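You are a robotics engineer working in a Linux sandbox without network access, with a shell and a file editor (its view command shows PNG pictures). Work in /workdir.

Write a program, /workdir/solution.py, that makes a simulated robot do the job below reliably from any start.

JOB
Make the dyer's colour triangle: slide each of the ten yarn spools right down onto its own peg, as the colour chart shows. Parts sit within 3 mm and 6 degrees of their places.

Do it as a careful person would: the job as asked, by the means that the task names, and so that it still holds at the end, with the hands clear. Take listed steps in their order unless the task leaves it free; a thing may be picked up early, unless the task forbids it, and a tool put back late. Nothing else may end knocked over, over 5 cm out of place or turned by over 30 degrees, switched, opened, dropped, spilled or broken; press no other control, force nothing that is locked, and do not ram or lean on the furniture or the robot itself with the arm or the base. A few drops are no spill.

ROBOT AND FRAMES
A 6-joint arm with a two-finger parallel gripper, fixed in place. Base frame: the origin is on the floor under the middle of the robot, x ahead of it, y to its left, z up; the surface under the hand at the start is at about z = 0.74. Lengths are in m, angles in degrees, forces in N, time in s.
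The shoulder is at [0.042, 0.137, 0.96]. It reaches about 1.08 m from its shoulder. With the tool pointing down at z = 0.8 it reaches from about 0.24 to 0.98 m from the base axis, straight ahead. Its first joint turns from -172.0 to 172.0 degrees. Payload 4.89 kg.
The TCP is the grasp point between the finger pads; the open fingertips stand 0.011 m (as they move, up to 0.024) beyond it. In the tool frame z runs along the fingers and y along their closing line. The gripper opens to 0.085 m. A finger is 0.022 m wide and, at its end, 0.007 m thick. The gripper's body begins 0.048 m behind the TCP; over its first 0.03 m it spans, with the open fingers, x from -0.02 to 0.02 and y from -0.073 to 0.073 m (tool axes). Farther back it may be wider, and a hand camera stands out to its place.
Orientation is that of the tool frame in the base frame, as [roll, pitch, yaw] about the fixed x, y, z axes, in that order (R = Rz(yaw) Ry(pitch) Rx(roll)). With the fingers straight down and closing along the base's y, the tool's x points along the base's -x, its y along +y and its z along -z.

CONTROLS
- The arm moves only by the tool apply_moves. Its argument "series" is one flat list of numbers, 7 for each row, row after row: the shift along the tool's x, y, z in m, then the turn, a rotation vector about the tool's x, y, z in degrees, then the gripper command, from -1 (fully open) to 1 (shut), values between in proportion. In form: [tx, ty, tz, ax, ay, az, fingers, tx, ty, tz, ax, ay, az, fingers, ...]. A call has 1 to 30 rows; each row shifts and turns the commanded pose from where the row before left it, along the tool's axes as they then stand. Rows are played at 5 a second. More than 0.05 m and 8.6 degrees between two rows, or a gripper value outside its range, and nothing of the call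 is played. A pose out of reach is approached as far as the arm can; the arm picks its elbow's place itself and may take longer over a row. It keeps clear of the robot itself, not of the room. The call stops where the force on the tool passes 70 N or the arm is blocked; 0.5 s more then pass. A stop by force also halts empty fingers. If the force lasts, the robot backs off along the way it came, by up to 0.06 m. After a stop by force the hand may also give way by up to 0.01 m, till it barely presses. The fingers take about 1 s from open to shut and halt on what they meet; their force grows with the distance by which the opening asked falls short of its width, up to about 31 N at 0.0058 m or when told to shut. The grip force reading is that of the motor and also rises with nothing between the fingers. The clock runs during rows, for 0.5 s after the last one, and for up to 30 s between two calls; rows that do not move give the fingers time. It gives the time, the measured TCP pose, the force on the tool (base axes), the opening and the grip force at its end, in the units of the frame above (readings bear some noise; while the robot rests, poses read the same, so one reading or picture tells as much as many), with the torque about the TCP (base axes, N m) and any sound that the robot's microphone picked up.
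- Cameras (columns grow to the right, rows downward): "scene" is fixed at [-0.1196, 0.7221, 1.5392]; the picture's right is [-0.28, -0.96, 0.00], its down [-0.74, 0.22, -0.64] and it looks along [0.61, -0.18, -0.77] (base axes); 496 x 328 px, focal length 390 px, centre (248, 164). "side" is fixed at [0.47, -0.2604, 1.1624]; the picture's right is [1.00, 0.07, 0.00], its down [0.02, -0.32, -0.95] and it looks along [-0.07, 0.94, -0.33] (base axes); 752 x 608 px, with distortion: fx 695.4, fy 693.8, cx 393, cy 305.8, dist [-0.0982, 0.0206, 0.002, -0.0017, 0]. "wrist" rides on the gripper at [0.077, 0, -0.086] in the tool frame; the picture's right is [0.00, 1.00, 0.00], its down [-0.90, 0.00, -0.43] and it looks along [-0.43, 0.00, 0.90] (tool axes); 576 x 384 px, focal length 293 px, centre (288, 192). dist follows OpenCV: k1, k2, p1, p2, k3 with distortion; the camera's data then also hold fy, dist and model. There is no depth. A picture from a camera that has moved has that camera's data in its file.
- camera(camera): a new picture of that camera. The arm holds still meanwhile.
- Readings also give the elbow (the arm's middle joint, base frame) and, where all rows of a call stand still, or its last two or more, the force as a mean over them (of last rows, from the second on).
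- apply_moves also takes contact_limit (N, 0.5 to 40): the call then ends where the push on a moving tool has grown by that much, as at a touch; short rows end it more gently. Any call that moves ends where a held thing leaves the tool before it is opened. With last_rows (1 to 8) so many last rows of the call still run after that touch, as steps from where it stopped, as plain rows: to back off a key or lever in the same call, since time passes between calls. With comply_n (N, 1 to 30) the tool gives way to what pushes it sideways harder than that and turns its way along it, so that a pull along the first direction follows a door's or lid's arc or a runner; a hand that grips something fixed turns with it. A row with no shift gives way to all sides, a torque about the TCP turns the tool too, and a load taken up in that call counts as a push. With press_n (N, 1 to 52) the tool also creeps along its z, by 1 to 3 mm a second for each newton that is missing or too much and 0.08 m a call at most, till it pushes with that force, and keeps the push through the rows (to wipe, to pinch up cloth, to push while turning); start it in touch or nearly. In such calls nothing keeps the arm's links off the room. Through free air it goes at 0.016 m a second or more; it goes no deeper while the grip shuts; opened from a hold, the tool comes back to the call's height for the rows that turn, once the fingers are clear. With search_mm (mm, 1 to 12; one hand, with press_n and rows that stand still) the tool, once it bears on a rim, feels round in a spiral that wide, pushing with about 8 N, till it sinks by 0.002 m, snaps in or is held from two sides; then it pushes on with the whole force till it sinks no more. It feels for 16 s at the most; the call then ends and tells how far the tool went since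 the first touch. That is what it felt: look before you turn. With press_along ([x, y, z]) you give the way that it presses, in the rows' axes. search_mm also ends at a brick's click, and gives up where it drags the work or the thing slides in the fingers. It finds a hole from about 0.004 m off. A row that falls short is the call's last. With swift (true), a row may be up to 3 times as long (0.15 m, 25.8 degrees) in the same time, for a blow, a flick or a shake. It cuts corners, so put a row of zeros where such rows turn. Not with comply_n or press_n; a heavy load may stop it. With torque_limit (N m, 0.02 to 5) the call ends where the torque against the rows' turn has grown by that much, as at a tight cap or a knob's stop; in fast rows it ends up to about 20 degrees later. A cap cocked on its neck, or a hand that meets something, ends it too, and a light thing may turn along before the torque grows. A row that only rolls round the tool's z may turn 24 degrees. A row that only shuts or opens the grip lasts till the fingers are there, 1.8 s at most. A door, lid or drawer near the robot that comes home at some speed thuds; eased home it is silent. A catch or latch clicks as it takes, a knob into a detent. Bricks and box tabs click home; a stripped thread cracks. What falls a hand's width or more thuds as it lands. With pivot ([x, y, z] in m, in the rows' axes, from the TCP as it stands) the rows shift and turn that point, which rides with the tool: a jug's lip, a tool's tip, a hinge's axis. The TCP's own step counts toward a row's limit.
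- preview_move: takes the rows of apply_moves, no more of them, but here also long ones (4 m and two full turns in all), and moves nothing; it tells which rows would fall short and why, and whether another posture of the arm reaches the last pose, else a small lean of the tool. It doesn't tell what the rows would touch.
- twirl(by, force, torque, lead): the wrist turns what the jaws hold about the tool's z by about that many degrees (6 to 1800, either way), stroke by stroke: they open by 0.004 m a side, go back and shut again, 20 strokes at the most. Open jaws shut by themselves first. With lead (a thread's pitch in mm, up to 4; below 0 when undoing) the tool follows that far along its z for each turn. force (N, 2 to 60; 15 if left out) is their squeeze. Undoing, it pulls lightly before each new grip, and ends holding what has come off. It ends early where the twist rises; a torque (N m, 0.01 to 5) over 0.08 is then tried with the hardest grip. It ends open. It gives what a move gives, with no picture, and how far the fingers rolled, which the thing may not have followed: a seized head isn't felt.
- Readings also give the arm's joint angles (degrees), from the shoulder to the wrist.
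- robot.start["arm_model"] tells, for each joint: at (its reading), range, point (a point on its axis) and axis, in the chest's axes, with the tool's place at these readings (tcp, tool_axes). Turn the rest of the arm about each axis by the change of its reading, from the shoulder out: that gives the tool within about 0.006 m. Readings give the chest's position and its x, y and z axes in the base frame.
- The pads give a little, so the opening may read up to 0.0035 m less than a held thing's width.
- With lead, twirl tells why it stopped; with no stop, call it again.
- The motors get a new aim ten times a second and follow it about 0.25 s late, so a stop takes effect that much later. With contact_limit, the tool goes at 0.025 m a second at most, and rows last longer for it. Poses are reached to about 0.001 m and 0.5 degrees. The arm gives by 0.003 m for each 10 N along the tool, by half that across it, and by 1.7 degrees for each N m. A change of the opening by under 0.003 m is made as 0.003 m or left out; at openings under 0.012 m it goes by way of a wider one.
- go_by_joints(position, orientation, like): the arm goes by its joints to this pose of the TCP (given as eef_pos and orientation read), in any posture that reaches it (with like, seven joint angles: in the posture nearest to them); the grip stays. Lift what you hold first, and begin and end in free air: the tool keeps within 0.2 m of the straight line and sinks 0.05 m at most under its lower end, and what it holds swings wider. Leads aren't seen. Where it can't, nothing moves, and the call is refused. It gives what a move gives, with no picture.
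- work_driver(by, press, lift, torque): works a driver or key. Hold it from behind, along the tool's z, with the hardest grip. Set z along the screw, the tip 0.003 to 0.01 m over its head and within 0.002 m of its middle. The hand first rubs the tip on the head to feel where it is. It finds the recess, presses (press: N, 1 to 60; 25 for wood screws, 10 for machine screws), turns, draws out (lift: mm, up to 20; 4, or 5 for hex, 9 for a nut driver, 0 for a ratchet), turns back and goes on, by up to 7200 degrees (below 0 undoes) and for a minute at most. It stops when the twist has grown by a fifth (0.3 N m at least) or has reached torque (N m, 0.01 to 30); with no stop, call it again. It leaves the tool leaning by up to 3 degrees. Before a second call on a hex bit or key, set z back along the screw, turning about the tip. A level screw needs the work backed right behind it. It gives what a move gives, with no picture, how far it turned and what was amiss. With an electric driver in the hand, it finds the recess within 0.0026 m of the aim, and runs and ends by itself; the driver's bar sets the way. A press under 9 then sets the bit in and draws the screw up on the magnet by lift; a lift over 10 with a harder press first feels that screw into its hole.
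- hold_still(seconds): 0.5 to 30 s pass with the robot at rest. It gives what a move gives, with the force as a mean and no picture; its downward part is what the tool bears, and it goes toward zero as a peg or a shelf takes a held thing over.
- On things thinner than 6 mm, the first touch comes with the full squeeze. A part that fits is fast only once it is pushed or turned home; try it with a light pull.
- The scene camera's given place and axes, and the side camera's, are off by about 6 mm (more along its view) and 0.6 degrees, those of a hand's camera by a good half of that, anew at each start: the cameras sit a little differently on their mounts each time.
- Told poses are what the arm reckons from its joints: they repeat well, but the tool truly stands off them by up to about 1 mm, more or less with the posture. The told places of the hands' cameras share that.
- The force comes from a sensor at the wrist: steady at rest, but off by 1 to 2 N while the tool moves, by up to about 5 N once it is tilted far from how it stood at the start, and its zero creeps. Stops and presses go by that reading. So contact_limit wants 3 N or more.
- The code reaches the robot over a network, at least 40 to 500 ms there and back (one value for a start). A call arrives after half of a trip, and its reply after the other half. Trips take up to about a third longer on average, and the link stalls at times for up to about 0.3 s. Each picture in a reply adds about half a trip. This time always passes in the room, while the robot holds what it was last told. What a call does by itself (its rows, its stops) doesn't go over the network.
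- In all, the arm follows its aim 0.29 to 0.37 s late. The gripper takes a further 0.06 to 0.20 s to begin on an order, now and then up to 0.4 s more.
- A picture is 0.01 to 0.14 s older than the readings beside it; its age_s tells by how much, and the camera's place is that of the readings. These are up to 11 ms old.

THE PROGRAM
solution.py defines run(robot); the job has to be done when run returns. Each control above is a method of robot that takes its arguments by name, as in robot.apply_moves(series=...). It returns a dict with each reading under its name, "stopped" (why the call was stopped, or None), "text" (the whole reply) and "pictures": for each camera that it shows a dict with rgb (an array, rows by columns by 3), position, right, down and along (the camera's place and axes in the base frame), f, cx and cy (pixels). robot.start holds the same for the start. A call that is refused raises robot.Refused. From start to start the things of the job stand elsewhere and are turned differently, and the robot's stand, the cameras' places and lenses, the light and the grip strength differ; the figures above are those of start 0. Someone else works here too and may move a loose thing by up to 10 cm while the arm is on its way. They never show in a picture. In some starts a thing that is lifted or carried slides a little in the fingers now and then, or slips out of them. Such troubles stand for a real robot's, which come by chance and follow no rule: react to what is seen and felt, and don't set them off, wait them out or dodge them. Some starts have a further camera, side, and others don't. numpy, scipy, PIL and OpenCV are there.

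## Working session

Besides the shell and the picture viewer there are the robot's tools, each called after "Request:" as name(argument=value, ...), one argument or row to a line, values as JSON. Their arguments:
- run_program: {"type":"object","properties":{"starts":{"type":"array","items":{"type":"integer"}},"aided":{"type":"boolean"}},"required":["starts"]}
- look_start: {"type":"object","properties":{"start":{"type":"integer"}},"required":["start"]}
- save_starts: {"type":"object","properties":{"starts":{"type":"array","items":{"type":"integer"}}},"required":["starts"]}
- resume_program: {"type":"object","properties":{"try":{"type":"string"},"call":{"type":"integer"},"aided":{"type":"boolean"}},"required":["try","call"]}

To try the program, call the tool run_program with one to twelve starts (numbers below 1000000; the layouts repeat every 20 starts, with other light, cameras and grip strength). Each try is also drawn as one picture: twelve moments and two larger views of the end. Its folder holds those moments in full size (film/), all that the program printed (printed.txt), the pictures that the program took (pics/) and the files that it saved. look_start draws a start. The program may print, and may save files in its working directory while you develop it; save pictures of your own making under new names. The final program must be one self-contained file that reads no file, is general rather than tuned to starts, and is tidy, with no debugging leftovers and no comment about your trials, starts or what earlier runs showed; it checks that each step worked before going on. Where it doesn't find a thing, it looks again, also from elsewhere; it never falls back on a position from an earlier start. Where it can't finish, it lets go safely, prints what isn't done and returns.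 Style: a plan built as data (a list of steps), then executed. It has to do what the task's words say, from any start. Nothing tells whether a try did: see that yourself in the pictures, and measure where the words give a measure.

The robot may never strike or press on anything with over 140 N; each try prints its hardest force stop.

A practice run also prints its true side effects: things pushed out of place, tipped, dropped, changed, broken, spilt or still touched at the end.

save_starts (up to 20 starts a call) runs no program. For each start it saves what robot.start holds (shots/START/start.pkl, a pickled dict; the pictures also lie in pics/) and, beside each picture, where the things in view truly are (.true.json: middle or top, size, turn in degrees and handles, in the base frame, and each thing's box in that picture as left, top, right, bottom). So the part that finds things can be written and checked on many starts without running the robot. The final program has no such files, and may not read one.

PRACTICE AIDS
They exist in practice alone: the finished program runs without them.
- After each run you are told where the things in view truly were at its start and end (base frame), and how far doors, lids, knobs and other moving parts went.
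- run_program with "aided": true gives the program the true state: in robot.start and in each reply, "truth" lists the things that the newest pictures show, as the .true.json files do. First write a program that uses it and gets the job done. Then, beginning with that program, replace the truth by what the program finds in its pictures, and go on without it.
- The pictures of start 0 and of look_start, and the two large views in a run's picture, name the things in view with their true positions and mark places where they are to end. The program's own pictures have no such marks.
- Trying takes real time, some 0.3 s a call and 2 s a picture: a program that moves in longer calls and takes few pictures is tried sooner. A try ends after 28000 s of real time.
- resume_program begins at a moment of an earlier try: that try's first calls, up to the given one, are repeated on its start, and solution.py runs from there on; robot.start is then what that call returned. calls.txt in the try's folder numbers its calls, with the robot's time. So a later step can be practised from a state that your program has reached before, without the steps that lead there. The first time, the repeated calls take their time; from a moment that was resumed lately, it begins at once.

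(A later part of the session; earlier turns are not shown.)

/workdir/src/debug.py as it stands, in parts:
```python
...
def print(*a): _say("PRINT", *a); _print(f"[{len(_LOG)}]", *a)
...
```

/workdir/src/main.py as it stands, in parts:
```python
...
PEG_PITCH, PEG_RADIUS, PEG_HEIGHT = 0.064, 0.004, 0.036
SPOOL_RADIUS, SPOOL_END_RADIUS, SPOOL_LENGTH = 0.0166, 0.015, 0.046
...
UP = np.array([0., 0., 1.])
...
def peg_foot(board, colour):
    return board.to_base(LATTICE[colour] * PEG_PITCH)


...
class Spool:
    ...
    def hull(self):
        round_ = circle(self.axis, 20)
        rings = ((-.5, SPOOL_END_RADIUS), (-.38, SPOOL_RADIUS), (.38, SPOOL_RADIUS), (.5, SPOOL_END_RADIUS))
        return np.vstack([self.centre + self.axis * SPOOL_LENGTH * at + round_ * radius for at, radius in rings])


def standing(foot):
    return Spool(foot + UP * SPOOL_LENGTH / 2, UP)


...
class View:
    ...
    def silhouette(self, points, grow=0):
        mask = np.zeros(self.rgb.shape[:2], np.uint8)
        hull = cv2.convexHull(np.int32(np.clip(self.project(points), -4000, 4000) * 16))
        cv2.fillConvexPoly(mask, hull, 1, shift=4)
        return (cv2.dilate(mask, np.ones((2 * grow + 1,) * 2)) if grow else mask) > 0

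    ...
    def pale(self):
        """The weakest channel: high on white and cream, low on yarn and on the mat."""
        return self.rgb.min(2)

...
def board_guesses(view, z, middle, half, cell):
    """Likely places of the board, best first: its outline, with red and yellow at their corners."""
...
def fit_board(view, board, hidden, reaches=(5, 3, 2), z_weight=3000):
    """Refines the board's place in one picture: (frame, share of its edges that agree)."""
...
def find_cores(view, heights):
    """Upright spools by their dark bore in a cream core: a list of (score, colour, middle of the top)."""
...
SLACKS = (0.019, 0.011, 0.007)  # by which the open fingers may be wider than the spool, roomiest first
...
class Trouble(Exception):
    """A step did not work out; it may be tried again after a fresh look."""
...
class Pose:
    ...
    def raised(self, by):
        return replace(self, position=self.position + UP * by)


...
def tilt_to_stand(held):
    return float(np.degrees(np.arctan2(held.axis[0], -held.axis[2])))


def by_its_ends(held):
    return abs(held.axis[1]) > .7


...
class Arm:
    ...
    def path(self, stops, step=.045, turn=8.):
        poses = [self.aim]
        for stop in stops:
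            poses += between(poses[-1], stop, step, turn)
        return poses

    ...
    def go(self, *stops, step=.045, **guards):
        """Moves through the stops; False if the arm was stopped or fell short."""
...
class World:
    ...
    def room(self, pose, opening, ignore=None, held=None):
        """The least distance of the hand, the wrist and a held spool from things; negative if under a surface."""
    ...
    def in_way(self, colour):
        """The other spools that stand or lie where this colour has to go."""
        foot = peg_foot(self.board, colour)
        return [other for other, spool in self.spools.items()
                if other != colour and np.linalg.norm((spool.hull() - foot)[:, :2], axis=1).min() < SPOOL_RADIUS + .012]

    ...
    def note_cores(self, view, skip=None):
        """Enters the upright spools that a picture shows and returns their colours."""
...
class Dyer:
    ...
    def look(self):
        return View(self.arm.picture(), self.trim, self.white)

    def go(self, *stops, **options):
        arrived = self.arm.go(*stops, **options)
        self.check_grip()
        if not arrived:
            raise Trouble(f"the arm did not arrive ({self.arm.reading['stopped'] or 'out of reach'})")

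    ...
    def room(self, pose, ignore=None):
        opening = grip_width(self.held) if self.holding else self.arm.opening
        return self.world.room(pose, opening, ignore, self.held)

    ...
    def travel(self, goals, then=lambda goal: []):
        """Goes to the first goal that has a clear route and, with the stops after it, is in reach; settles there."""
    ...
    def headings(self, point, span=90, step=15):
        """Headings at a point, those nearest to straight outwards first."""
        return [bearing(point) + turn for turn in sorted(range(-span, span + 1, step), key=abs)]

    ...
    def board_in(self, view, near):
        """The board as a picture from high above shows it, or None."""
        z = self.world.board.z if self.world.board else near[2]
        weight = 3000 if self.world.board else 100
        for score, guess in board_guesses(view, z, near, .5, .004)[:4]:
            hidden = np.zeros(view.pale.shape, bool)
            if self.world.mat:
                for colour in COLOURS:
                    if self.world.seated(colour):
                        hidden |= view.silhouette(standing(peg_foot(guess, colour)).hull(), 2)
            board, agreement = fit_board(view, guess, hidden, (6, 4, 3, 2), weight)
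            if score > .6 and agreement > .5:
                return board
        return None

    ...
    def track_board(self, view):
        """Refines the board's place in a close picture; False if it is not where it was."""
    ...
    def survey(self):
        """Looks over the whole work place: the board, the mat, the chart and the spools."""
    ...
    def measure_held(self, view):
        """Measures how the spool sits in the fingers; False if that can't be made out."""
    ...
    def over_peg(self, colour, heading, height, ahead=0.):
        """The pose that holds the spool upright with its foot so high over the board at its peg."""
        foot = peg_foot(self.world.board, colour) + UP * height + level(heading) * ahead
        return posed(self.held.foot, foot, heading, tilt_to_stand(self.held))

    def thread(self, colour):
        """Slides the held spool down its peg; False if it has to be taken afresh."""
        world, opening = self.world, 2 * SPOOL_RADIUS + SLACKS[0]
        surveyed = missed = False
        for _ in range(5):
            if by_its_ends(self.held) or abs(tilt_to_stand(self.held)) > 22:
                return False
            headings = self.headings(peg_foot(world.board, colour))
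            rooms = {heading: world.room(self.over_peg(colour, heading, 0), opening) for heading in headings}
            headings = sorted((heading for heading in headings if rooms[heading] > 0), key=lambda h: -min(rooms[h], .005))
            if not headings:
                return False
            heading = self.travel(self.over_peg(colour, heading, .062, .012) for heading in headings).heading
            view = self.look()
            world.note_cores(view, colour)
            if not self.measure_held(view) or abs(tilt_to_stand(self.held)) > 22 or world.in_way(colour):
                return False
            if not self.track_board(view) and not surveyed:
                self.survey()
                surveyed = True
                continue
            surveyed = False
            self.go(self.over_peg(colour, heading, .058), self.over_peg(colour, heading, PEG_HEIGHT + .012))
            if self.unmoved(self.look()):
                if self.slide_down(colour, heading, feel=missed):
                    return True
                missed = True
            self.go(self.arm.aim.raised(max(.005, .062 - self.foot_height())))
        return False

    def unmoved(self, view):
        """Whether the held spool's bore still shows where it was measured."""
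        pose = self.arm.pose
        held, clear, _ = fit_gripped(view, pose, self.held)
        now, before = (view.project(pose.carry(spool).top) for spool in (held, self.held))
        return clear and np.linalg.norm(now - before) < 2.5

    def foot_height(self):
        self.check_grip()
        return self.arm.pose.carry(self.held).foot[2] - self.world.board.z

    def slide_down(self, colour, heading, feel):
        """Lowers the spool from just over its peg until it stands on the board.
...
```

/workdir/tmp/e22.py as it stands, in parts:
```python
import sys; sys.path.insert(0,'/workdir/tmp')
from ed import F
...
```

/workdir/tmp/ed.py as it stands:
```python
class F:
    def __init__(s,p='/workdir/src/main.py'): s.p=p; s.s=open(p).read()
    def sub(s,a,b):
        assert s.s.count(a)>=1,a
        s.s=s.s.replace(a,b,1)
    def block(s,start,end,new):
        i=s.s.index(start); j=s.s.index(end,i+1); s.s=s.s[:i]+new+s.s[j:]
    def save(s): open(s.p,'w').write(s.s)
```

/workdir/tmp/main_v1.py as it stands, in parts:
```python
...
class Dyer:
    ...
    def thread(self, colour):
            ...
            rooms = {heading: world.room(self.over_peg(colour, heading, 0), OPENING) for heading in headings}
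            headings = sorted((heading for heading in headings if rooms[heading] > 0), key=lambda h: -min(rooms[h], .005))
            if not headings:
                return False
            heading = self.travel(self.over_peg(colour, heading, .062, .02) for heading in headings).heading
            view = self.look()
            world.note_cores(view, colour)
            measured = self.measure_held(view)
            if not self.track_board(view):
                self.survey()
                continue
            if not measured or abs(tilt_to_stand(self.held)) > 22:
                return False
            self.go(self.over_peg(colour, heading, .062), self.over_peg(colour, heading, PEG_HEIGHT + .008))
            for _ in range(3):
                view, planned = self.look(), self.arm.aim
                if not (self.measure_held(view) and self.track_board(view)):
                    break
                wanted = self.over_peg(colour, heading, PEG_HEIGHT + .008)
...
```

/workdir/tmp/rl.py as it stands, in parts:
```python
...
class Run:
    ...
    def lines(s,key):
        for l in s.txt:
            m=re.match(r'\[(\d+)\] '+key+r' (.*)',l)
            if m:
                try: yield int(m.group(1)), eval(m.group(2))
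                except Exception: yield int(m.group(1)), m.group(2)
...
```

Request:
run_program(
  starts=[16,17,18,0,3,77],
  aided=true,
)

```text
start 16: the program ran to its end; ended at 246 s after 206 calls; force stops 0; side effects: none; picture: runs/013_start16/film.png
truly, at the start (base frame, m): triangle peg board middle [0.572, 0.451, 0.776], turned -45.0 degrees; yellow yarn spool middle [0.727, 0.221, 0.772], turned -92.0 degrees; gold yarn spool middle [0.301, 0.631, 0.772], turned -40.0 degrees; green yarn spool middle [0.81, 0.286, 0.772], turned 71.0 degrees; orange yarn spool middle [0.478, 0.639, 0.772], turned 162.0 degrees; brown yarn spool middle [0.757, 0.396, 0.772], turned 108.0 degrees; teal yarn spool middle [0.4, 0.602, 0.772], turned -31.0 degrees; red yarn spool middle [0.647, 0.23, 0.772], turned -40.0 degrees; pink yarn spool middle [0.465, 0.711, 0.772], turned 173.0 degrees; purple yarn spool middle [0.35, 0.527, 0.772], turned 135.0 degrees; blue yarn spool middle [0.74, 0.322, 0.772], turned -11.0 degrees
truly, at the end (base frame, m): triangle peg board middle [0.572, 0.452, 0.776], turned -45.0 degrees; yellow yarn spool middle [0.633, 0.513, 0.79], turned -69.0 degrees; gold yarn spool middle [0.571, 0.496, 0.79], turned -64.0 degrees; green yarn spool middle [0.617, 0.451, 0.79], turned 87.0 degrees; orange yarn spool middle [0.51, 0.48, 0.79], turned 152.0 degrees; brown yarn spool middle [0.555, 0.435, 0.79], turned 108.0 degrees; teal yarn spool middle [0.6, 0.389, 0.79], turned -54.0 degrees; red yarn spool middle [0.447, 0.463, 0.79], turned -14.0 degrees; pink yarn spool middle [0.493, 0.418, 0.79], turned 156.0 degrees; purple yarn spool middle [0.538, 0.373, 0.79], turned 113.0 degrees; blue yarn spool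 middle [0.583, 0.327, 0.79], turned -6.0 degrees; black work board middle [0.569, 0.449, 0.744], turned -45.0 degrees; standing colour chart middle [0.76, 0.64, 0.873], turned -45.0 degrees
[115] STALE board [-29.6, 56.8, 0.0] None [509.7, 480.1, 864.1]
[144] STALE spools ['pink', 'red']
[172] STALE board [-5.7, -13.9, 0.0] None [493.8, 418.9, 864.0]
[182] STALE board [32.1, 94.7, 0.0] red [647.3, 231.0, 783.2]
[206] All ten spools sit on their pegs.

start 17: the program ran to its end; ended at 336 s after 300 calls; force stops 0; side effects: none; picture: runs/013_start17/film.png
truly, at the start (base frame, m): triangle peg board middle [0.572, 0.381, 0.776], turned -45.0 degrees; yellow yarn spool middle [0.735, 0.134, 0.772], turned -3.0 degrees; gold yarn spool middle [0.3, 0.529, 0.772], turned 120.0 degrees; green yarn spool middle [0.78, 0.206, 0.772], turned -123.0 degrees; orange yarn spool middle [0.505, 0.594, 0.772], turned 141.0 degrees; brown yarn spool middle [0.782, 0.331, 0.772], turned -124.0 degrees; teal yarn spool middle [0.408, 0.491, 0.772], turned -73.0 degrees; red yarn spool middle [0.647, 0.159, 0.772], turned -40.0 degrees; pink yarn spool middle [0.372, 0.602, 0.772], turned 156.0 degrees; purple yarn spool middle [0.35, 0.456, 0.772], turned 135.0 degrees; blue yarn spool middle [0.711, 0.218, 0.772], turned 84.0 degrees
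truly, at the end (base frame, m): triangle peg board middle [0.572, 0.381, 0.776], turned -45.0 degrees; yellow yarn spool middle [0.633, 0.443, 0.79], turned 22.0 degrees; gold yarn spool middle [0.571, 0.426, 0.79], turned 96.0 degrees; green yarn spool middle [0.617, 0.381, 0.79], turned -106.0 degrees; orange yarn spool middle [0.51, 0.41, 0.79], turned 130.0 degrees; brown yarn spool middle [0.554, 0.364, 0.79], turned -113.0 degrees; teal yarn spool middle [0.6, 0.319, 0.79], turned -94.0 degrees; red yarn spool middle [0.448, 0.393, 0.79], turned -13.0 degrees; pink yarn spool middle [0.493, 0.348, 0.79], turned 133.0 degrees; purple yarn spool middle [0.538, 0.302, 0.79], turned 111.0 degrees; blue yarn spool middle [0.584, 0.257, 0.79], turned 91.0 degrees; black work board middle [0.569, 0.378, 0.744], turned -45.0 degrees; standing colour chart middle [0.76, 0.569, 0.873], turned -45.0 degrees
[99] STALE board [-5.1, -31.6, 0.0] None [553.3, 363.4, 863.2]
[191] STALE board [73.8, 67.5, 0.0] None [483.6, 364.8, 1013.8]
[233] STALE spools ['green', 'gold', 'teal', 'brown', 'orange', 'blue', 'purple', 'pink', 'red', 'yellow']
[244] place yellow: the yellow spool does not go onto its peg
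[300] All ten spools sit on their pegs.

start 18: the program ran to its end; ended at 305 s after 219 calls; force stops 0; side effects: none; picture: runs/013_start18/film.png
truly, at the start (base frame, m): triangle peg board middle [0.501, 0.522, 0.776], turned -45.0 degrees; yellow yarn spool middle [0.668, 0.305, 0.772], turned 146.0 degrees; gold yarn spool middle [0.226, 0.707, 0.772], turned -59.0 degrees; green yarn spool middle [0.739, 0.357, 0.772], turned 71.0 degrees; orange yarn spool middle [0.445, 0.707, 0.772], turned -77.0 degrees; brown yarn spool middle [0.731, 0.447, 0.772], turned 123.0 degrees; teal yarn spool middle [0.368, 0.643, 0.772], turned -131.0 degrees; red yarn spool middle [0.576, 0.301, 0.772], turned -40.0 degrees; pink yarn spool middle [0.402, 0.746, 0.772], turned 106.0 degrees; purple yarn spool middle [0.279, 0.598, 0.772], turned 135.0 degrees; blue yarn spool middle [0.629, 0.367, 0.772], turned -122.0 degrees; blue tie-dyed t-shirt middle [0.902, 0.118, 0.772], its own corners (two of the hem, then the upper outer ends) [[0.955, 0.178, 0.741], [0.91, 0.121, 0.741], [0.798, 0.153, 0.741], [0.995, 0.103, 0.741]], the middle of its top edge [0.827, 0.075, 0.745], 20% lying open
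truly, at the end (base frame, m): triangle peg board middle [0.501, 0.522, 0.776], turned -45.0 degrees; yellow yarn spool middle [0.562, 0.583, 0.79], turned 168.0 degrees; gold yarn spool middle [0.5, 0.567, 0.79], turned -82.0 degrees; green yarn spool middle [0.546, 0.522, 0.79], turned 89.0 degrees; orange yarn spool middle [0.438, 0.55, 0.79], turned -113.0 degrees; brown yarn spool middle [0.483, 0.505, 0.79], turned 138.0 degrees; teal yarn spool middle [0.528, 0.46, 0.79], turned -120.0 degrees; red yarn spool middle [0.377, 0.533, 0.79], turned -13.0 degrees; pink yarn spool middle [0.422, 0.488, 0.79], turned 123.0 degrees; purple yarn spool middle [0.467, 0.444, 0.79], turned 114.0 degrees; blue yarn spool middle [0.512, 0.398, 0.79], turned -114.0 degrees; black work board middle [0.499, 0.52, 0.744], turned -45.0 degrees; standing colour chart middle [0.703, 0.706, 0.873], turned -45.0 degrees
[64] STALE spools ['teal', 'orange', 'blue', 'pink', 'purple', 'brown', 'red']
[169] STALE board [5.7, 1.9, 0.0] None [421.5, 488.8, 801.7]
[219] All ten spools sit on their pegs.

start 0: the program ran to its end; ended at 326 s after 274 calls; force stops 0; side effects: none; picture: runs/013_start0/film.png
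truly, at the start (base frame, m): triangle peg board middle [0.501, 0.593, 0.776], turned -45.0 degrees; yellow yarn spool middle [0.665, 0.346, 0.772], turned -3.0 degrees; gold yarn spool middle [0.231, 0.764, 0.772], turned 96.0 degrees; green yarn spool middle [0.703, 0.475, 0.772], turned 65.0 degrees; orange yarn spool middle [0.388, 0.859, 0.772], turned -85.0 degrees; brown yarn spool middle [0.686, 0.537, 0.772], turned 108.0 degrees; teal yarn spool middle [0.352, 0.713, 0.772], turned 133.0 degrees; red yarn spool middle [0.577, 0.383, 0.772], turned 123.0 degrees; pink yarn spool middle [0.336, 0.831, 0.772], turned -114.0 degrees; purple yarn spool middle [0.279, 0.668, 0.772], turned 135.0 degrees; blue yarn spool middle [0.626, 0.449, 0.772], turned -149.0 degrees
truly, at the end (base frame, m): triangle peg board middle [0.502, 0.592, 0.776], turned -45.0 degrees; yellow yarn spool middle [0.563, 0.653, 0.79], turned 18.0 degrees; gold yarn spool middle [0.501, 0.636, 0.79], turned 75.0 degrees; green yarn spool middle [0.547, 0.592, 0.79], turned 85.0 degrees; orange yarn spool middle [0.44, 0.62, 0.79], turned -95.0 degrees; brown yarn spool middle [0.485, 0.575, 0.79], turned 121.0 degrees; teal yarn spool middle [0.53, 0.53, 0.79], turned 115.0 degrees; red yarn spool middle [0.378, 0.603, 0.79], turned 159.0 degrees; pink yarn spool middle [0.423, 0.558, 0.79], turned -129.0 degrees; purple yarn spool middle [0.469, 0.513, 0.79], turned 120.0 degrees; blue yarn spool middle [0.514, 0.468, 0.79], turned -141.0 degrees; black work board middle [0.499, 0.59, 0.744], turned -45.0 degrees; standing colour chart middle [0.689, 0.782, 0.873], turned -45.0 degrees
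[60] STALE board [49.9, 40.1, 0.0] green [703.5, 475.1, 783.0]
[158] STALE board [-38.0, 51.5, 0.0] None [377.5, 604.0, 801.3]
[161] STALE board [26.0, 18.7, 0.0] None [377.5, 604.0, 864.4]
[180] STALE board [0.2, 15.0, 0.0] None [377.5, 602.7, 800.9]
[274] All ten spools sit on their pegs.

start 3: the program ran to its end; ended at 327 s after 241 calls; force stops 0; side effects: none; picture: runs/013_start3/film.png
truly, at the start (base frame, m): triangle peg board middle [0.624, 0.015, 0.776], turned -90.0 degrees; yellow yarn spool middle [0.566, -0.255, 0.772], turned 64.0 degrees; gold yarn spool middle [0.541, 0.394, 0.756], turned 179.0 degrees; green yarn spool middle [0.692, -0.264, 0.772], turned 38.0 degrees; orange yarn spool middle [0.715, 0.222, 0.772], turned -143.0 degrees; brown yarn spool middle [0.712, -0.194, 0.772], turned 42.0 degrees; teal yarn spool middle [0.597, 0.214, 0.772], turned -19.0 degrees; red yarn spool middle [0.52, -0.195, 0.772], turned -85.0 degrees; pink yarn spool middle [0.64, 0.3, 0.772], turned -51.0 degrees; purple yarn spool middle [0.52, 0.225, 0.772], turned 90.0 degrees; blue yarn spool middle [0.605, -0.173, 0.772], turned -158.0 degrees; black work board middle [0.62, 0.015, 0.744], turned -90.0 degrees; standing colour chart middle [0.89, 0.015, 0.873], turned -90.0 degrees
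truly, at the end (base frame, m): triangle peg board middle [0.624, 0.015, 0.776], turned -90.0 degrees; yellow yarn spool middle [0.711, 0.015, 0.79], turned 89.0 degrees; gold yarn spool middle [0.654, 0.047, 0.79], turned 59.0 degrees; green yarn spool middle [0.655, -0.017, 0.79], turned 68.0 degrees; orange yarn spool middle [0.6, 0.079, 0.79], turned -153.0 degrees; brown yarn spool middle [0.6, 0.015, 0.79], turned 59.0 degrees; teal yarn spool middle [0.599, -0.049, 0.79], turned -43.0 degrees; red yarn spool middle [0.544, 0.111, 0.79], turned -53.0 degrees; pink yarn spool middle [0.544, 0.046, 0.79], turned -70.0 degrees; purple yarn spool middle [0.544, -0.017, 0.79], turned 65.0 degrees; blue yarn spool middle [0.544, -0.081, 0.79], turned -152.0 degrees; black work board middle [0.62, 0.015, 0.744], turned -90.0 degrees; standing colour chart middle [0.89, 0.015, 0.873], turned -90.0 degrees
[42] place green: the green spool was not between the fingers
[69] STALE spools ['teal', 'brown', 'blue', 'red', 'pink', 'purple', 'gold']
[91] STALE spools ['brown', 'blue', 'red', 'pink', 'purple', 'gold']
[129] STALE board [5.5, 2.4, 0.0] None [543.3, 111.0, 800.6]
[141] STALE spools ['blue', 'pink', 'purple', 'gold']
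[241] All ten spools sit on their pegs.

start 77: the program ran to its end; ended at 365 s after 332 calls; force stops 0; side effects: none; picture: runs/013_start77/film.png
truly, at the start (base frame, m): triangle peg board middle [0.572, 0.381, 0.776], turned -45.0 degrees; yellow yarn spool middle [0.735, 0.134, 0.772], turned -3.0 degrees; gold yarn spool middle [0.3, 0.529, 0.772], turned 120.0 degrees; green yarn spool middle [0.78, 0.206, 0.772], turned -123.0 degrees; orange yarn spool middle [0.505, 0.594, 0.772], turned 141.0 degrees; brown yarn spool middle [0.782, 0.331, 0.772], turned -124.0 degrees; teal yarn spool middle [0.408, 0.491, 0.772], turned -73.0 degrees; red yarn spool middle [0.647, 0.159, 0.772], turned -40.0 degrees; pink yarn spool middle [0.372, 0.602, 0.772], turned 156.0 degrees; purple yarn spool middle [0.35, 0.456, 0.772], turned 135.0 degrees; blue yarn spool middle [0.711, 0.218, 0.772], turned 84.0 degrees; black work board middle [0.569, 0.378, 0.744], turned -45.0 degrees
truly, at the end (base frame, m): triangle peg board middle [0.572, 0.381, 0.776], turned -45.0 degrees; yellow yarn spool middle [0.632, 0.442, 0.79], turned 82.0 degrees; gold yarn spool middle [0.571, 0.425, 0.79], turned 36.0 degrees; green yarn spool middle [0.616, 0.38, 0.79], turned -140.0 degrees; orange yarn spool middle [0.509, 0.409, 0.79], turned 130.0 degrees; brown yarn spool middle [0.554, 0.363, 0.79], turned -112.0 degrees; teal yarn spool middle [0.599, 0.318, 0.79], turned -95.0 degrees; red yarn spool middle [0.447, 0.392, 0.79], turned -28.0 degrees; pink yarn spool middle [0.493, 0.347, 0.79], turned 133.0 degrees; purple yarn spool middle [0.538, 0.302, 0.79], turned 112.0 degrees; blue yarn spool middle [0.583, 0.257, 0.79], turned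 91.0 degrees; black work board middle [0.569, 0.378, 0.744], turned -45.0 degrees; standing colour chart middle [0.76, 0.569, 0.873], turned -45.0 degrees
[43] STALE board [5.8, 1.4, 0.0] yellow [655.9, 115.5, 782.6]
[55] STALE spools ['teal', 'blue', 'orange', 'gold', 'purple', 'pink', 'green', 'brown', 'red']
[70] STALE board [13.8, 5.8, 0.0] green [625.6, 385.3, 862.1]
[125] STALE board [26.0, 18.6, 0.0] None [782.2, 329.9, 861.5]
[332] All ten spools sit on their pegs.
```

```bash
cd /workdir && for s in 17 0; do echo == $s; awk -F'[][]' '$2>=155' runs/013_start$s/log.txt | grep -v "fit_gripped\|overlap\|stands\|unmoved" | cut -c1-170 | head -60; done
```

```text
== 17
[155] approach ('pink', ([371.6, 601.9, 770.7], [0.0, 0.0, 1.0]), ([0.0, -0.0, 12.0], 0, 0, 52.2, 118.7), 'true', ([0.372, 0.602, 0.772], 0, 156.0))
[159] take ('pink', ([-0.7, -0.0, 12.9], -0.1), 0.0337, 185.8)
[162] measure_held (True, ([0.9, -0.4, 12.1], -0.0), 'true', ([-1.7, -0.3, 12.3], 0))
[162] fit_board ([553.1, 362.7, 765.7], (314.95), 0.96)
[165] slide_down ('pink', True, 'foot', [0.5, 0.0, 0.7], [-0.1, 0.2, 0.9], '')
[171] approach ('red', ([645.8, 158.4, 770.7], [0.0, 0.0, 1.0]), ([0.0, 0.0, 12.0], 0, 0, 52.2, 24.9), 'true', ([0.647, 0.159, 0.772], 0, -40.0))
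[175] take ('red', ([0.5, -0.0, 11.3], 0.2), 0.0341, 203.8)
[178] measure_held (True, ([1.0, -0.5, 10.6], 0.3), 'true', ([-1.2, -0.5, 10.3], 0))
[178] fit_board ([553.6, 362.3, 765.7], (314.84), 0.76)
[181] slide_down ('red', True, 'foot', [0.5, 0.0, 0.6], [-0.2, 0.5, 0.5], '')
[187] fit_board ([553.4, 362.5, 765.7], (314.89), 1.0)
[187] find_chart (7.8, [688.4, 497.5, 738.7], 314)
[187] survey []
[190] fit_board ([552.5, 362.2, 765.7], (314.85), 1.0)
[191] PRINT STALE board [73.8, 67.5, 0.0] None [483.6, 364.8, 1013.8]
[193] fit_board ([621.4, 430.1, 765.7], (314.96), 0.0)
[196] fit_board ([621.0, 424.6, 765.7], (314.57), 0.13)
[196] inspect (['yellow', 'gold', 'green', 'orange', 'brown', 'teal', 'red', 'pink', 'purple', 'blue'], {'yel': 98.8, 'gre': 98.3, 'gol': 98.4, 'tea': 98.2, 'bro': 98.7, 
[199] approach ('yellow', ([631.3, 441.7, 788.7], [0.0, 0.0, 1.0]), ([0.0, -0.0, 12.0], 0, 0, 52.2, 14.5), 'true', ([0.633, 0.443, 0.79], 0, 22.0))
[203] take ('yellow', ([-0.2, 0.0, 12.4], 0.0), 0.0341, 234.3)
[208] set_down ([423.0, 526.5, 845.7], 0)
[211] approach ('yellow', ([423.1, 526.7, 770.7], [0.0, 0.0, 1.0]), ([0.0, 0.0, 12.0], 0, 0, 52.2, 40.7), 'true', ([0.424, 0.528, 0.772], 0, 38.0))
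[215] take ('yellow', ([-0.7, -0.0, 12.3], 0.0), 0.0341, 247.9)
[220] set_down ([422.9, 526.0, 845.8], 0)
[223] approach ('yellow', ([423.1, 526.0, 770.7], [0.0, 0.0, 1.0]), ([0.0, 0.0, 12.0], 0, 0, 52.2, 40.2), 'true', ([0.424, 0.527, 0.772], 0, 38.0))
[227] take ('yellow', ([0.0, -0.0, 12.2], -0.2), 0.0337, 260.9)
[232] set_down ([423.3, 526.4, 845.7], 0)
[233] PRINT STALE spools ['green', 'gold', 'teal', 'brown', 'orange', 'blue', 'purple', 'pink', 'red', 'yellow']
[235] approach ('yellow', ([423.2, 526.1, 770.7], [0.0, 0.0, 1.0]), ([0.0, 0.0, 12.0], 0, 0, 52.2, 40.2), 'true', ([0.424, 0.527, 0.772], 0, 38.0))
[239] take ('yellow', ([-0.0, -0.0, 11.9], -0.2), 0.0337, 273.7)
[244] set_down ([423.3, 526.5, 845.7], 0)
[244] PRINT place yellow: the yellow spool does not go onto its peg
[247] fit_board ([553.7, 363.1, 765.6], (314.85), 0.58)
[247] find_chart (8.0, [688.7, 498.1, 738.6], 316)
[247] survey []
[250] approach ('yellow', ([422.7, 526.4, 770.6], [0.0, 0.0, 1.0]), ([0.0, 0.0, 12.0], 0, 0, 52.2, 53.3), 'true', ([0.424, 0.527, 0.772], 0, 38.0))
[254] take ('yellow', ([-0.3, -0.0, 12.1], -0.2), 0.0337, 293.5)
[257] measure_held (True, ([0.3, -0.3, 11.1], -0.0), 'true', ([-1.6, -0.3, 10.8], 0))
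[257] fit_board ([553.2, 362.9, 765.6], (314.88), 0.88)
[260] slide_down ('yellow', True, 'foot', [-0.1, 0.2, 0.9], [-0.1, 0.3, 1.1], '')
[266] approach ('green', ([615.5, 380.3, 788.6], [0.0, 0.0, 1.0]), ([0.0, 0.0, 12.0], -15, 0, 52.2, 9.9), 'true', ([0.617, 0.381, 0.79], 0, -106.0))
[269] approach ('gold', ([570.2, 425.4, 788.6], [0.0, 0.0, 1.0]), ([0.0, 0.0, 12.0], -15, 0, 52.2, 9.4), 'true', ([0.571, 0.426, 0.79], 0, 96.0))
[272] approach ('teal', ([599.3, 318.1, 788.6], [0.0, 0.0, 1.0]), ([0.0, 0.0, 12.0], -15, 0, 52.2, 9.9), 'true', ([0.6, 0.319, 0.79], 0, -94.0))
[275] approach ('brown', ([553.6, 363.6, 788.6], [0.0, 0.0, 1.0]), ([0.0, 0.0, 12.0], -15, 0, 52.2, 9.9), 'true', ([0.554, 0.364, 0.79], 0, -113.0))
[278] approach ('orange', ([509.0, 408.9, 788.6], [0.0, 0.0, 1.0]), ([0.0, 0.0, 12.0], -15, 0, 52.2, 8.2), 'true', ([0.51, 0.41, 0.79], 0, 130.0))
[281] approach ('blue', ([582.7, 256.3, 788.6], [0.0, 0.0, 1.0]), ([0.0, 0.0, 12.0], 0, 0, 52.2, 9.4), 'true', ([0.584, 0.257, 0.79], 0, 91.0))
[284] approach ('purple', ([537.4, 301.8, 788.6], [0.0, 0.0, 1.0]), ([0.0, 0.0, 12.0], -15, 0, 52.2, 9.9), 'true', ([0.538, 0.302, 0.79], 0, 111.0))
[287] approach ('pink', ([492.2, 347.0, 788.6], [0.0, 0.0, 1.0]), ([0.0, -0.0, 12.0], -15, 0, 52.2, 9.9), 'true', ([0.493, 0.348, 0.79], 0, 133.0))
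[290] approach ('red', ([447.1, 392.2, 788.6], [0.0, 0.0, 1.0]), ([0.0, 0.0, 12.0], -30, 0, 52.2, 9.9), 'true', ([0.448, 0.393, 0.79], 0, -13.0))
[293] fit_board ([553.3, 362.7, 765.5], (314.93), 1.0)
[293] find_chart (7.9, [688.3, 497.7, 738.5], 316)
[293] survey []
[296] fit_board ([552.5, 362.1, 765.5], (314.84), 1.0)
[299] fit_board ([553.3, 362.9, 765.5], (314.83), 1.0)
[299] inspect ([], {'gre': 1.3, 'gol': 1.3, 'tea': 1.2, 'bro': 0.9, 'ora': 1.3, 'blu': 1.1, 'pur': 0.9, 'pin': 1.1, 'red': 1.1, 'yel': 1.4})
[300] PRINT All ten spools sit on their pegs.
== 0
[157] slide_down ('red', True, 'foot', [-0.0, 0.6, 0.2], [0.5, 0.5, 1.4], '')
[158] PRINT STALE board [-38.0, 51.5, 0.0] None [377.5, 604.0, 801.3]
[161] PRINT STALE board [26.0, 18.7, 0.0] None [377.5, 604.0, 864.4]
[163] approach ('red', ([377.7, 604.1, 789.2], [0.0, 0.0, 1.0]), ([0.0, 0.0, 12.0], 0, 0, 52.2, 19.9), 'true', ([0.377, 0.604, 0.79], 0, 148.0))
[167] take ('red', ([-1.3, 0.0, 11.8], 0.2), 0.0339, 198.9)
[170] measure_held (True, ([-1.1, 0.1, 11.8], -0.1), 'true', ([-0.6, 0.8, 11.3], 0))
[170] fit_board ([472.7, 645.6, 766.2], (314.93), 0.0)
[173] fit_board ([485.1, 575.2, 766.2], (315.08), 0.72)
[173] find_chart (4.0, [615.1, 710.2, 739.2], 318)
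[173] survey ['red']
[176] measure_held (True, ([-1.4, 0.1, 11.6], -0.3), 'true', ([-0.2, 0.8, 10.3], 0))
[176] fit_board ([485.2, 575.2, 766.2], (315.12), 0.88)
[179] slide_down ('red', True, 'foot', [0.4, 0.6, 0.2], [0.5, 0.3, 2.6], '')
[180] PRINT STALE board [0.2, 15.0, 0.0] None [377.5, 602.7, 800.9]
[185] fit_outlines (1, ([378.1, 609.2, 782.8], [0.03, 1.0, 0.0]), 0.74)
[188] fit_outlines (1, ([378.5, 610.1, 782.8], [-0.01, 1.0, 0.0]), 0.73)
[194] fit_outlines (3, ([378.0, 603.4, 786.5], [0.02, 0.03, 1.0]), 0.93)
[194] fit_outlines (3, ([377.8, 609.7, 782.8], [-0.09, 1.0, 0.0]), 0.65)
[197] approach ('red', ([378.0, 603.4, 789.7], [0.02, 0.03, 1.0]), ([0.9, 0.1, 12.0], 0, 0, 52.2, 7.6), 'true', ([0.378, 0.603, 0.79], 0, 157.0))
[201] take ('red', ([0.7, 0.0, 11.9], -2.2), 0.0331, 238.9)
[204] measure_held (True, ([0.4, 0.2, 11.4], -0.1), 'true', ([0.1, 0.9, 10.8], 2))
[204] fit_board ([486.4, 587.5, 766.2], (311.69), 0.0)
[207] fit_board ([485.6, 575.0, 766.2], (315.09), 0.57)
[207] find_chart (2.4, [630.6, 715.0, 739.2], 314)
[207] survey ['red']
[210] measure_held (True, ([0.1, 0.2, 11.7], -0.2), 'true', ([0.8, 0.9, 11.2], 0))
[210] fit_board ([485.3, 575.0, 766.2], (315.16), 0.85)
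[213] slide_down ('red', True, 'foot', [-0.1, 0.6, 0.2], [0.7, 0.2, 2.0], '')
[219] approach ('pink', ([336.3, 830.8, 771.2], [0.0, 0.0, 1.0]), ([0.0, 0.0, 12.0], 0, 0, 52.2, 67.0), 'true', ([0.336, 0.831, 0.772], 0, -114.0))
[223] take ('pink', ([-0.8, 0.0, 11.4], 0.1), 0.0324, 265.6)
[226] measure_held (True, ([-0.8, 0.1, 11.8], -0.3), 'true', ([0.1, 0.4, 10.9], 0))
[226] fit_board ([485.4, 575.2, 766.1], (315.19), 0.97)
[229] slide_down ('pink', True, 'foot', [0.2, 0.4, 0.4], [-0.4, -0.1, 1.1], '')
[235] approach ('purple', ([279.9, 668.1, 771.1], [0.0, 0.0, 1.0]), ([0.0, 0.0, 12.0], 0, 0, 52.2, 26.6), 'true', ([0.279, 0.668, 0.772], 0, 135.0))
[239] take ('purple', ([0.3, 0.0, 11.1], 0.1), 0.0328, 284.5)
[242] measure_held (True, ([-0.1, 0.1, 11.2], -0.3), 'true', ([0.5, 1.2, 10.8], 0))
[242] fit_board ([485.3, 575.2, 766.1], (315.29), 0.9)
[245] slide_down ('purple', True, 'foot', [0.1, 0.6, 0.5], [0.6, -0.1, 2.5], '')
[251] approach ('blue', ([626.4, 449.1, 771.1], [0.0, 0.0, 1.0]), ([0.0, 0.0, 12.0], 0, 0, 52.2, 33.1), 'true', ([0.626, 0.449, 0.772], 0, -149.0))
[255] take ('blue', ([-0.4, 0.0, 12.2], 0.2), 0.0328, 303.1)
[258] measure_held (True, ([-0.6, 0.1, 12.2], -0.1), 'true', ([-0.5, 0.7, 11.1], 0))
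[258] fit_board ([485.4, 575.0, 766.0], (315.22), 0.71)
[261] slide_down ('blue', True, 'foot', [0.0, 0.4, 0.5], [0.7, 0.9, 2.5], '')
[267] fit_board ([485.4, 574.6, 766.0], (315.13), 1.0)
[267] find_chart (8.2, [620.4, 709.6, 739.0], 316)
[267] survey []
[270] fit_board ([485.5, 574.8, 766.0], (315.13), 1.0)
[273] fit_board ([485.3, 574.7, 766.0], (315.12), 1.0)
[273] inspect ([], {'yel': 0.4, 'gol': 0.6, 'gre': 0.9, 'ora': 0.5, 'bro': 0.5, 'tea': 0.5, 'red': 0.3, 'pin': 0.7, 'pur': 0.6, 'blu': 0.4})
[274] PRINT All ten spools sit on their pegs.
```

```bash
cd /workdir && grep -v "fit_gripped\|overlap\|stands\|unmoved\|measure_held" runs/013_start77/log.txt | cut -c1-150 | head -90
```

```text
[1] preview would fall short: row 4, 5 (row 4: joint 3 at its end (1 is at the shoulder); short by 0.218 m and 6.0 degrees; no clear posture reaches t
[2] preview would fall short: row 4, 5 (row 4: joint 3 at its end (1 is at the shoulder); short by 0.209 m and 5.0 degrees; no clear posture reaches t
[3] preview would fall short: row 4, 5 (row 4: joint 3 at its end (1 is at the shoulder); short by 0.199 m and 5.0 degrees; no clear posture reaches t
[5] preview would fall short: row 4, 5 (row 4: joint 3 at its end (1 is at the shoulder); short by 0.218 m and 6.0 degrees; no clear posture reaches t
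[6] preview would fall short: row 4, 5 (row 4: joint 3 at its end (1 is at the shoulder); short by 0.209 m and 5.0 degrees; no clear posture reaches t
[7] preview would fall short: row 4, 5 (row 4: joint 3 at its end (1 is at the shoulder); short by 0.199 m and 5.0 degrees; no clear posture reaches t
[11] fit_board ([558.5, 362.2, 763.3], (314.74), 1.0)
[14] fit_board ([557.4, 363.1, 764.0], (314.7), 0.93)
[17] fit_board ([554.6, 359.9, 764.1], (314.72), 0.94)
[20] fit_board ([556.0, 362.9, 763.3], (314.76), 0.97)
[23] fit_board ([553.3, 365.2, 764.2], (314.77), 0.96)
[26] fit_board ([556.8, 363.4, 765.0], (314.68), 0.98)
[26] fit_trim (5, [-0.2, -1.5, -2.5], [0.03, 0.21, -0.11], [554.0, 362.6, 765.7], (314.9), 0.4)
[29] fit_board ([554.1, 362.8, 765.7], (314.87), 0.92)
[29] find_mat ([571.1, 376.8, 747.7], (134.5))
[29] find_chart (9.1, [689.1, 497.8, 738.7], 314)
[29] survey []
[38] approach ('yellow', ([655.8, 115.4, 770.7], [0.0, 0.0, 1.0]), ([0.0, 0.0, 12.0], -60, 0, 52.2, 9.9), 'true', ([0.657, 0.116, 0.772], 0, -3.0))
[42] take ('yellow', ([0.5, -0.0, 11.7], -0.1), 0.0336, 44.8)
[43] PRINT STALE board [5.8, 1.4, 0.0] yellow [655.9, 115.5, 782.6]
[45] fit_board ([558.9, 367.0, 756.6], (314.88), 0.36)
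[48] fit_board ([554.5, 362.6, 765.7], (314.87), 0.93)
[48] find_chart (2.0, [679.5, 497.6, 738.7], 312)
[48] survey ['yellow']
[51] fit_board ([553.5, 362.5, 765.4], (314.94), 0.95)
[54] slide_down ('yellow', True, 'foot', [-0.2, -0.1, 0.5], [-0.1, 0.3, 1.0], '')
[55] PRINT STALE spools ['teal', 'blue', 'orange', 'gold', 'purple', 'pink', 'green', 'brown', 'red']
[63] approach ('green', ([779.2, 204.7, 770.4], [0.0, 0.0, 1.0]), ([0.0, 0.0, 12.0], 0, 0, 52.2, 29.6), 'true', ([0.78, 0.206, 0.772], 0, -123.0))
[67] take ('green', ([0.1, -0.0, 11.8], -0.1), 0.0333, 74.5)
[70] fit_board ([553.6, 362.4, 765.6], (314.88), 0.98)
[70] PRINT STALE board [13.8, 5.8, 0.0] green [625.6, 385.3, 862.1]
[74] slide_down ('green', False, 'foot', [-11.4, 3.3, 36.1], [0.3, 0.6, 0.6], 'BAD')
[78] fit_board ([558.2, 364.8, 765.6], (310.67), 0.12)
[81] fit_board ([554.1, 362.9, 765.6], (314.89), 0.86)
[81] find_chart (2.9, [684.1, 502.9, 738.6], 314)
[81] survey ['green']
[84] fit_board ([553.5, 362.6, 765.5], (314.89), 0.98)
[87] slide_down ('green', True, 'foot', [-0.1, 0.2, 0.1], [0.0, 0.2, 0.7], '')
[93] approach ('gold', ([299.4, 527.7, 770.5], [0.0, 0.0, 1.0]), ([0.0, 0.0, 12.0], 0, 0, 52.2, 15.1), 'true', ([0.3, 0.529, 0.772], 0, 120.0))
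[97] take ('gold', ([0.3, -0.0, 12.6], -0.1), 0.0336, 105.8)
[100] fit_board ([553.4, 362.4, 765.5], (314.9), 1.0)
[103] slide_down ('gold', True, 'foot', [-0.2, 0.0, 0.6], [-0.2, 0.3, 0.8], '')
[109] approach ('teal', ([407.5, 490.6, 770.5], [0.0, 0.0, 1.0]), ([0.0, 0.0, 12.0], 0, 0, 52.2, 30.2), 'true', ([0.408, 0.491, 0.772], 0, -73.0))
[113] take ('teal', ([0.2, -0.0, 11.8], -0.2), 0.0339, 122.5)
[116] fit_board ([553.7, 362.6, 765.6], (314.82), 0.92)
[119] slide_down ('teal', True, 'foot', [-0.2, -0.0, 0.1], [0.2, 0.9, 0.9], '')
[125] approach ('brown', ([781.5, 330.2, 770.6], [0.0, 0.0, 1.0]), ([0.0, 0.0, 12.0], 0, 0, 52.2, 29.7), 'true', ([0.782, 0.331, 0.772], 0, -124.0))
[125] PRINT STALE board [26.0, 18.6, 0.0] None [782.2, 329.9, 861.5]
[129] take ('brown', ([-0.6, -0.0, 12.5], -0.2), 0.0329, 139.3)
[137] set_down ([444.4, 505.3, 846.0], -1)
[140] approach ('gold', ([569.9, 424.5, 788.6], [0.0, 0.0, 1.0]), ([0.0, 0.0, 12.0], 0, 0, 52.2, 5.5), 'true', ([0.571, 0.426, 0.79], 0, 97.0))
[144] take ('gold', ([-0.9, -0.0, 11.7], 0.1), 0.0336, 155.3)
[149] set_down ([550.5, 526.0, 845.2], 0)
[152] approach ('brown', ([444.7, 505.6, 770.6], [0.0, 0.0, 1.0]), ([0.0, -0.0, 12.0], 0, 0, 52.2, 30.9), 'true', ([0.445, 0.507, 0.772], 0, -98.0))
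[156] take ('brown', ([-0.7, -0.0, 11.6], -0.3), 0.0329, 170.7)
[164] set_down ([444.5, 505.8, 845.4], 0)
[167] approach ('green', ([615.0, 379.3, 788.6], [0.0, 0.0, 1.0]), ([0.0, 0.0, 12.0], 15, 0, 52.2, 7.9), 'true', ([0.616, 0.38, 0.79], 0, -116.0))
[171] take ('green', ([-0.2, -0.0, 12.3], 0.1), 0.0339, 188.4)
[176] set_down ([675.2, 184.9, 845.3], 0)
[179] approach ('brown', ([444.6, 506.4, 770.6], [0.0, 0.0, 1.0]), ([0.0, -0.0, 12.0], 0, 0, 52.2, 31.6), 'true', ([0.445, 0.507, 0.772], 0, -97.0))
[183] take ('brown', ([-1.1, -0.0, 12.4], 0.1), 0.0325, 205.2)
[186] fit_board ([583.2, 379.4, 765.6], (315.07), 0.01)
[189] fit_board ([554.1, 362.7, 766.2], (314.85), 0.83)
[189] find_chart (2.5, [664.1, 492.7, 739.2], 304)
[189] survey ['brown']
[192] fit_board ([553.7, 362.3, 765.7], (314.85), 0.99)
[195] slide_down ('brown', True, 'foot', [-0.2, -0.1, 0.1], [-0.1, 0.2, 0.5], '')
[201] approach ('orange', ([504.4, 593.1, 770.7], [0.0, 0.0, 1.0]), ([0.0, 0.0, 12.0], 0, 0, 52.2, 9.9), 'true', ([0.505, 0.594, 0.772], 0, 141.0))
[205] take ('orange', ([-0.4, -0.0, 12.0], -0.2), 0.0339, 229.0)
[208] fit_board ([553.4, 362.1, 766.0], (314.89), 0.94)
[211] slide_down ('orange', True, 'foot', [0.1, 0.5, -0.5], [-0.3, 0.6, 0.4], '')
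[217] approach ('blue', ([709.6, 217.4, 771.0], [0.0, 0.0, 1.0]), ([0.0, 0.0, 12.0], 0, 0, 52.2, 9.9), 'true', ([0.711, 0.218, 0.772], 0, 84.0))
[221] take ('blue', ([-0.4, -0.0, 11.7], -0.0), 0.0329, 245.9)
[224] fit_board ([553.7, 362.7, 765.7], (314.86), 0.94)
[227] slide_down ('blue', True, 'foot', [0.2, -0.0, 0.3], [0.1, 0.6, -0.2], '')
[233] approach ('purple', ([349.4, 455.0, 770.7], [0.0, 0.0, 1.0]), ([0.0, 0.0, 12.0], 0, 0, 52.2, 38.8), 'true', ([0.35, 0.456, 0.772], 0, 135.0))
[237] take ('purple', ([-0.4, -0.0, 11.9], 0.0), 0.0336, 262.4)
[240] fit_board ([553.7, 362.6, 765.8], (314.87), 0.93)
[243] slide_down ('purple', True, 'foot', [0.2, 0.1, 0.1], [-0.2, 0.3, 0.8], '')
[249] approach ('pink', ([371.5, 601.1, 770.8], [0.0, 0.0, 1.0]), ([0.0, -0.0, 12.0], 0, 0, 52.2, 103.6), 'true', ([0.372, 0.602, 0.772], 0, 156.0))
[253] take ('pink', ([0.2, -0.0, 12.5], -0.0), 0.0336, 281.3)
[256] fit_board ([553.8, 362.5, 765.7], (314.87), 0.94)
[259] slide_down ('pink', True, 'foot', [0.7, -0.0, -0.1], [0.2, 0.9, 0.6], '')
[265] approach ('red', ([646.3, 158.2, 770.7], [0.0, 0.0, 1.0]), ([0.0, -0.0, 12.0], 15, 0, 52.2, 10.2), 'true', ([0.647, 0.159, 0.772], 0, -40.0))
[269] take ('red', ([-0.0, -0.0, 12.4], -0.1), 0.0329, 298.2)
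[272] fit_board ([553.6, 362.4, 765.7], (314.88), 0.79)
[275] slide_down ('red', True, 'foot', [0.1, -0.2, 0.2], [-0.8, -0.1, 1.5], '')
[281] fit_board ([554.1, 362.8, 765.6], (314.86), 1.0)
[281] find_chart (7.9, [689.1, 497.8, 738.6], 316)
[281] survey []
```

```bash
cd /workdir && cat > tmp/e23.py <<'E'
import sys; sys.path.insert(0,'/workdir/tmp')
from ed import F
f=F()
f.block('''        for score, guess in board_guesses(view, z, near, .5, .004)[:4]:''','''            board, agreement = fit_board(view, guess''','''        hidden = np.zeros(view.pale.shape, bool)
        for _, _, top in find_cores(view, [z + SPOOL_LENGTH]):
            hidden |= view.silhouette(standing(top - UP * SPOOL_LENGTH).hull(), 2)
        for score, guess in board_guesses(view, z, near, .5, .004)[:4]:
''')
f.block('''    def thread(self, colour):''','''    def unmoved(self''','''    def threadable(self):
        return not by_its_ends(self.held) and abs(tilt_to_stand(self.held)) <= 22

    def peg_headings(self, colour):
        """Headings at which the fingers have room to open at this colour's peg, best first."""
        rooms = {heading: self.world.room(self.over_peg(colour, heading, 0), 2 * SPOOL_RADIUS + SLACKS[0])
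                 for heading in self.headings(peg_foot(self.world.board, colour))}
        return sorted((heading for heading in rooms if rooms[heading] > 0), key=lambda heading: -min(rooms[heading], .005))

    def aim_at_peg(self, colour):
        """Brings the held spool over its peg and measures both: the heading, or None if it can't go on as things are."""
        for surveyed in (False, True):
            if surveyed:
                self.survey()
            if headings := self.peg_headings(colour):
                heading = self.travel(self.over_peg(colour, heading, .062, .012) for heading in headings).heading
                view = self.look()
                if not (self.measure_held(view) and self.threadable()):
                    return None
                if self.track_board(view) or surveyed:
                    self.world.note_cores(view, colour)
                    return None if self.world.in_way(colour) else heading
        return None

    def thread(self, colour):
        """Slides the held spool down its peg; False if it has to be taken afresh."""
        missed = False
        for _ in range(4):
            heading = self.aim_at_peg(colour) if self.threadable() else None
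            if heading is None:
                break
            self.go(self.over_peg(colour, heading, .058), self.over_peg(colour, heading, PEG_HEIGHT + .012))
            if self.unmoved(self.look()):
                if self.slide_down(colour, heading, feel=missed):
                    return True
                missed = True
            self.go(self.arm.aim.raised(max(.005, .062 - self.foot_height())))
        return False

''')
f.sub('''            self.track_board(view)
            for colour in self.world.note_cores(view):''','''            if not self.track_board(view):
                raise Trouble("the peg board is not where it was")
            for colour in self.world.note_cores(view):''')
f.save()
E
python3 tmp/e23.py; python3 - <<'E'
import sys,time; sys.path.insert(0,'/workdir/tmp')
from rl import *
# offline: overview agreement with the new mask, on the first and last overview of earlier runs
for d in sorted(glob.glob('/workdir/runs/01[13]_*')):
    R=Run(d); out=[]
    ids=[i for i,x in R.lines('find_chart')]
    for i in {ids[0],ids[-1],ids[len(ids)//2]}:
        if i not in R.file or 'wrist' not in R.L[i-1][2]['pictures']: continue
        v=R.view(i); z=R.board.z; hid=np.zeros(v.pale.shape,bool); t=time.time()
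        cs=find_cores(v,[z+SPOOL_LENGTH])
        for _,_,top in cs: hid|=v.silhouette(standing(top-UP*SPOOL_LENGTH).hull(),2)
        s,g=board_guesses(v,z,R.board.origin,.5,.004)[0]
        b,a=fit_board(v,g,hid,(6,4,3,2),3000); out.append((i,len(cs),round(s,2),round(float(a),2),np.round((b.origin-R.board.origin)*1000,1).tolist()))
    print(d[-12:],out)
E
```

```text
011_start108 [(18, 10, np.float32(1.08), 0.93, [0.1, -0.2, -0.0]), (29, 10, np.float32(1.06), 0.93, [0.1, 0.1, -0.0]), (197, 10, np.float32(0.81), 1.0, [0.3, 1.5, -0.0])]
011_start109 [(18, 11, np.float32(1.11), 0.92, [0.0, -0.0, -0.0]), (181, 10, np.float32(0.83), 1.0, [-0.2, -0.3, -0.0])]
011_start111 [(18, 11, np.float32(1.12), 0.94, [-0.7, 0.1, -0.1]), (191, 10, np.float32(0.87), 1.0, [-0.2, 0.3, -0.0])]
011_start112 [(18, 11, np.float32(1.0), 0.93, [-0.1, 0.4, -0.0]), (181, 10, np.float32(0.8), 1.0, [-0.5, -0.1, -0.0])]
011_start114 [(96, 10, np.float32(0.96), 0.9, [0.5, 0.4, -0.9]), (20, 11, np.float32(1.1), 0.93, [-0.1, 0.3, -0.1]), (199, 10, np.float32(0.81), 1.0, [0.8, -0.1, -0.0])]
011_start115 [(18, 11, np.float32(1.07), 0.95, [0.2, -0.3, -0.0]), (183, 10, np.float32(0.77), 1.0, [0.1, -0.3, -0.0])]
011_start116 [(18, 12, np.float32(1.12), 0.93, [-0.2, -0.4, -0.0]), (205, 10, np.float32(0.85), 1.0, [-2.3, -1.3, 0.0]), (78, 11, np.float32(1.02), 0.9, [-0.3, -0.9, -0.0])]
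011_start117 [(18, 11, np.float32(1.1), 0.92, [-1.2, -0.9, -0.2]), (203, 10, np.float32(0.85), 1.0, [-0.8, -2.4, -0.0]), (29, 11, np.float32(1.03), 0.92, [0.3, -0.6, 0.0])]
011_start118 [(18, 11, np.float32(1.11), 0.92, [0.3, 0.2, -0.0]), (182, 10, np.float32(0.83), 1.0, [0.4, 0.7, -0.0])]
s/013_start0 [(267, 10, np.float32(0.84), 1.0, [0.8, -1.1, -0.0]), (20, 11, np.float32(1.11), 0.91, [0.1, -0.5, -0.0]), (173, 10, np.float32(0.93), 0.91, [0.6, -0.4, 0.0])]
/013_start16 [(18, 12, np.float32(1.11), 0.94, [-0.1, 0.2, -0.1]), (187, 11, np.float32(0.86), 1.0, [0.0, 0.3, -0.0]), (199, 10, np.float32(0.83), 1.0, [-0.1, 0.1, 0.0])]
/013_start17 [(18, 12, np.float32(1.11), 0.94, [0.1, 0.1, -0.2]), (187, 10, np.float32(0.82), 1.0, [0.0, -0.1, -0.0]), (293, 10, np.float32(0.82), 1.0, [-0.2, 0.0, -0.0])]
/013_start18 [(184, 9, np.float32(0.9), 1.0, [0.1, -0.2, -0.7]), (18, 11, np.float32(1.11), 0.89, [0.1, -0.3, -0.1]), (212, 10, np.float32(0.84), 1.0, [-0.5, -0.7, -0.0])]
s/013_start3 [(18, 10, np.float32(1.09), 0.92, [-0.2, 0.0, 0.0]), (234, 10, np.float32(0.8), 1.0, [-0.5, -0.0, -0.0]), (140, 9, np.float32(0.9), 0.91, [-0.2, -0.3, -0.1])]
/013_start77 [(325, 10, np.float32(0.84), 1.0, [0.1, -0.4, -0.0]), (29, 12, np.float32(1.11), 0.94, [0.1, 0.2, -0.1]), (189, 11, np.float32(1.06), 0.94, [0.1, 0.1, 0.1])]
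```

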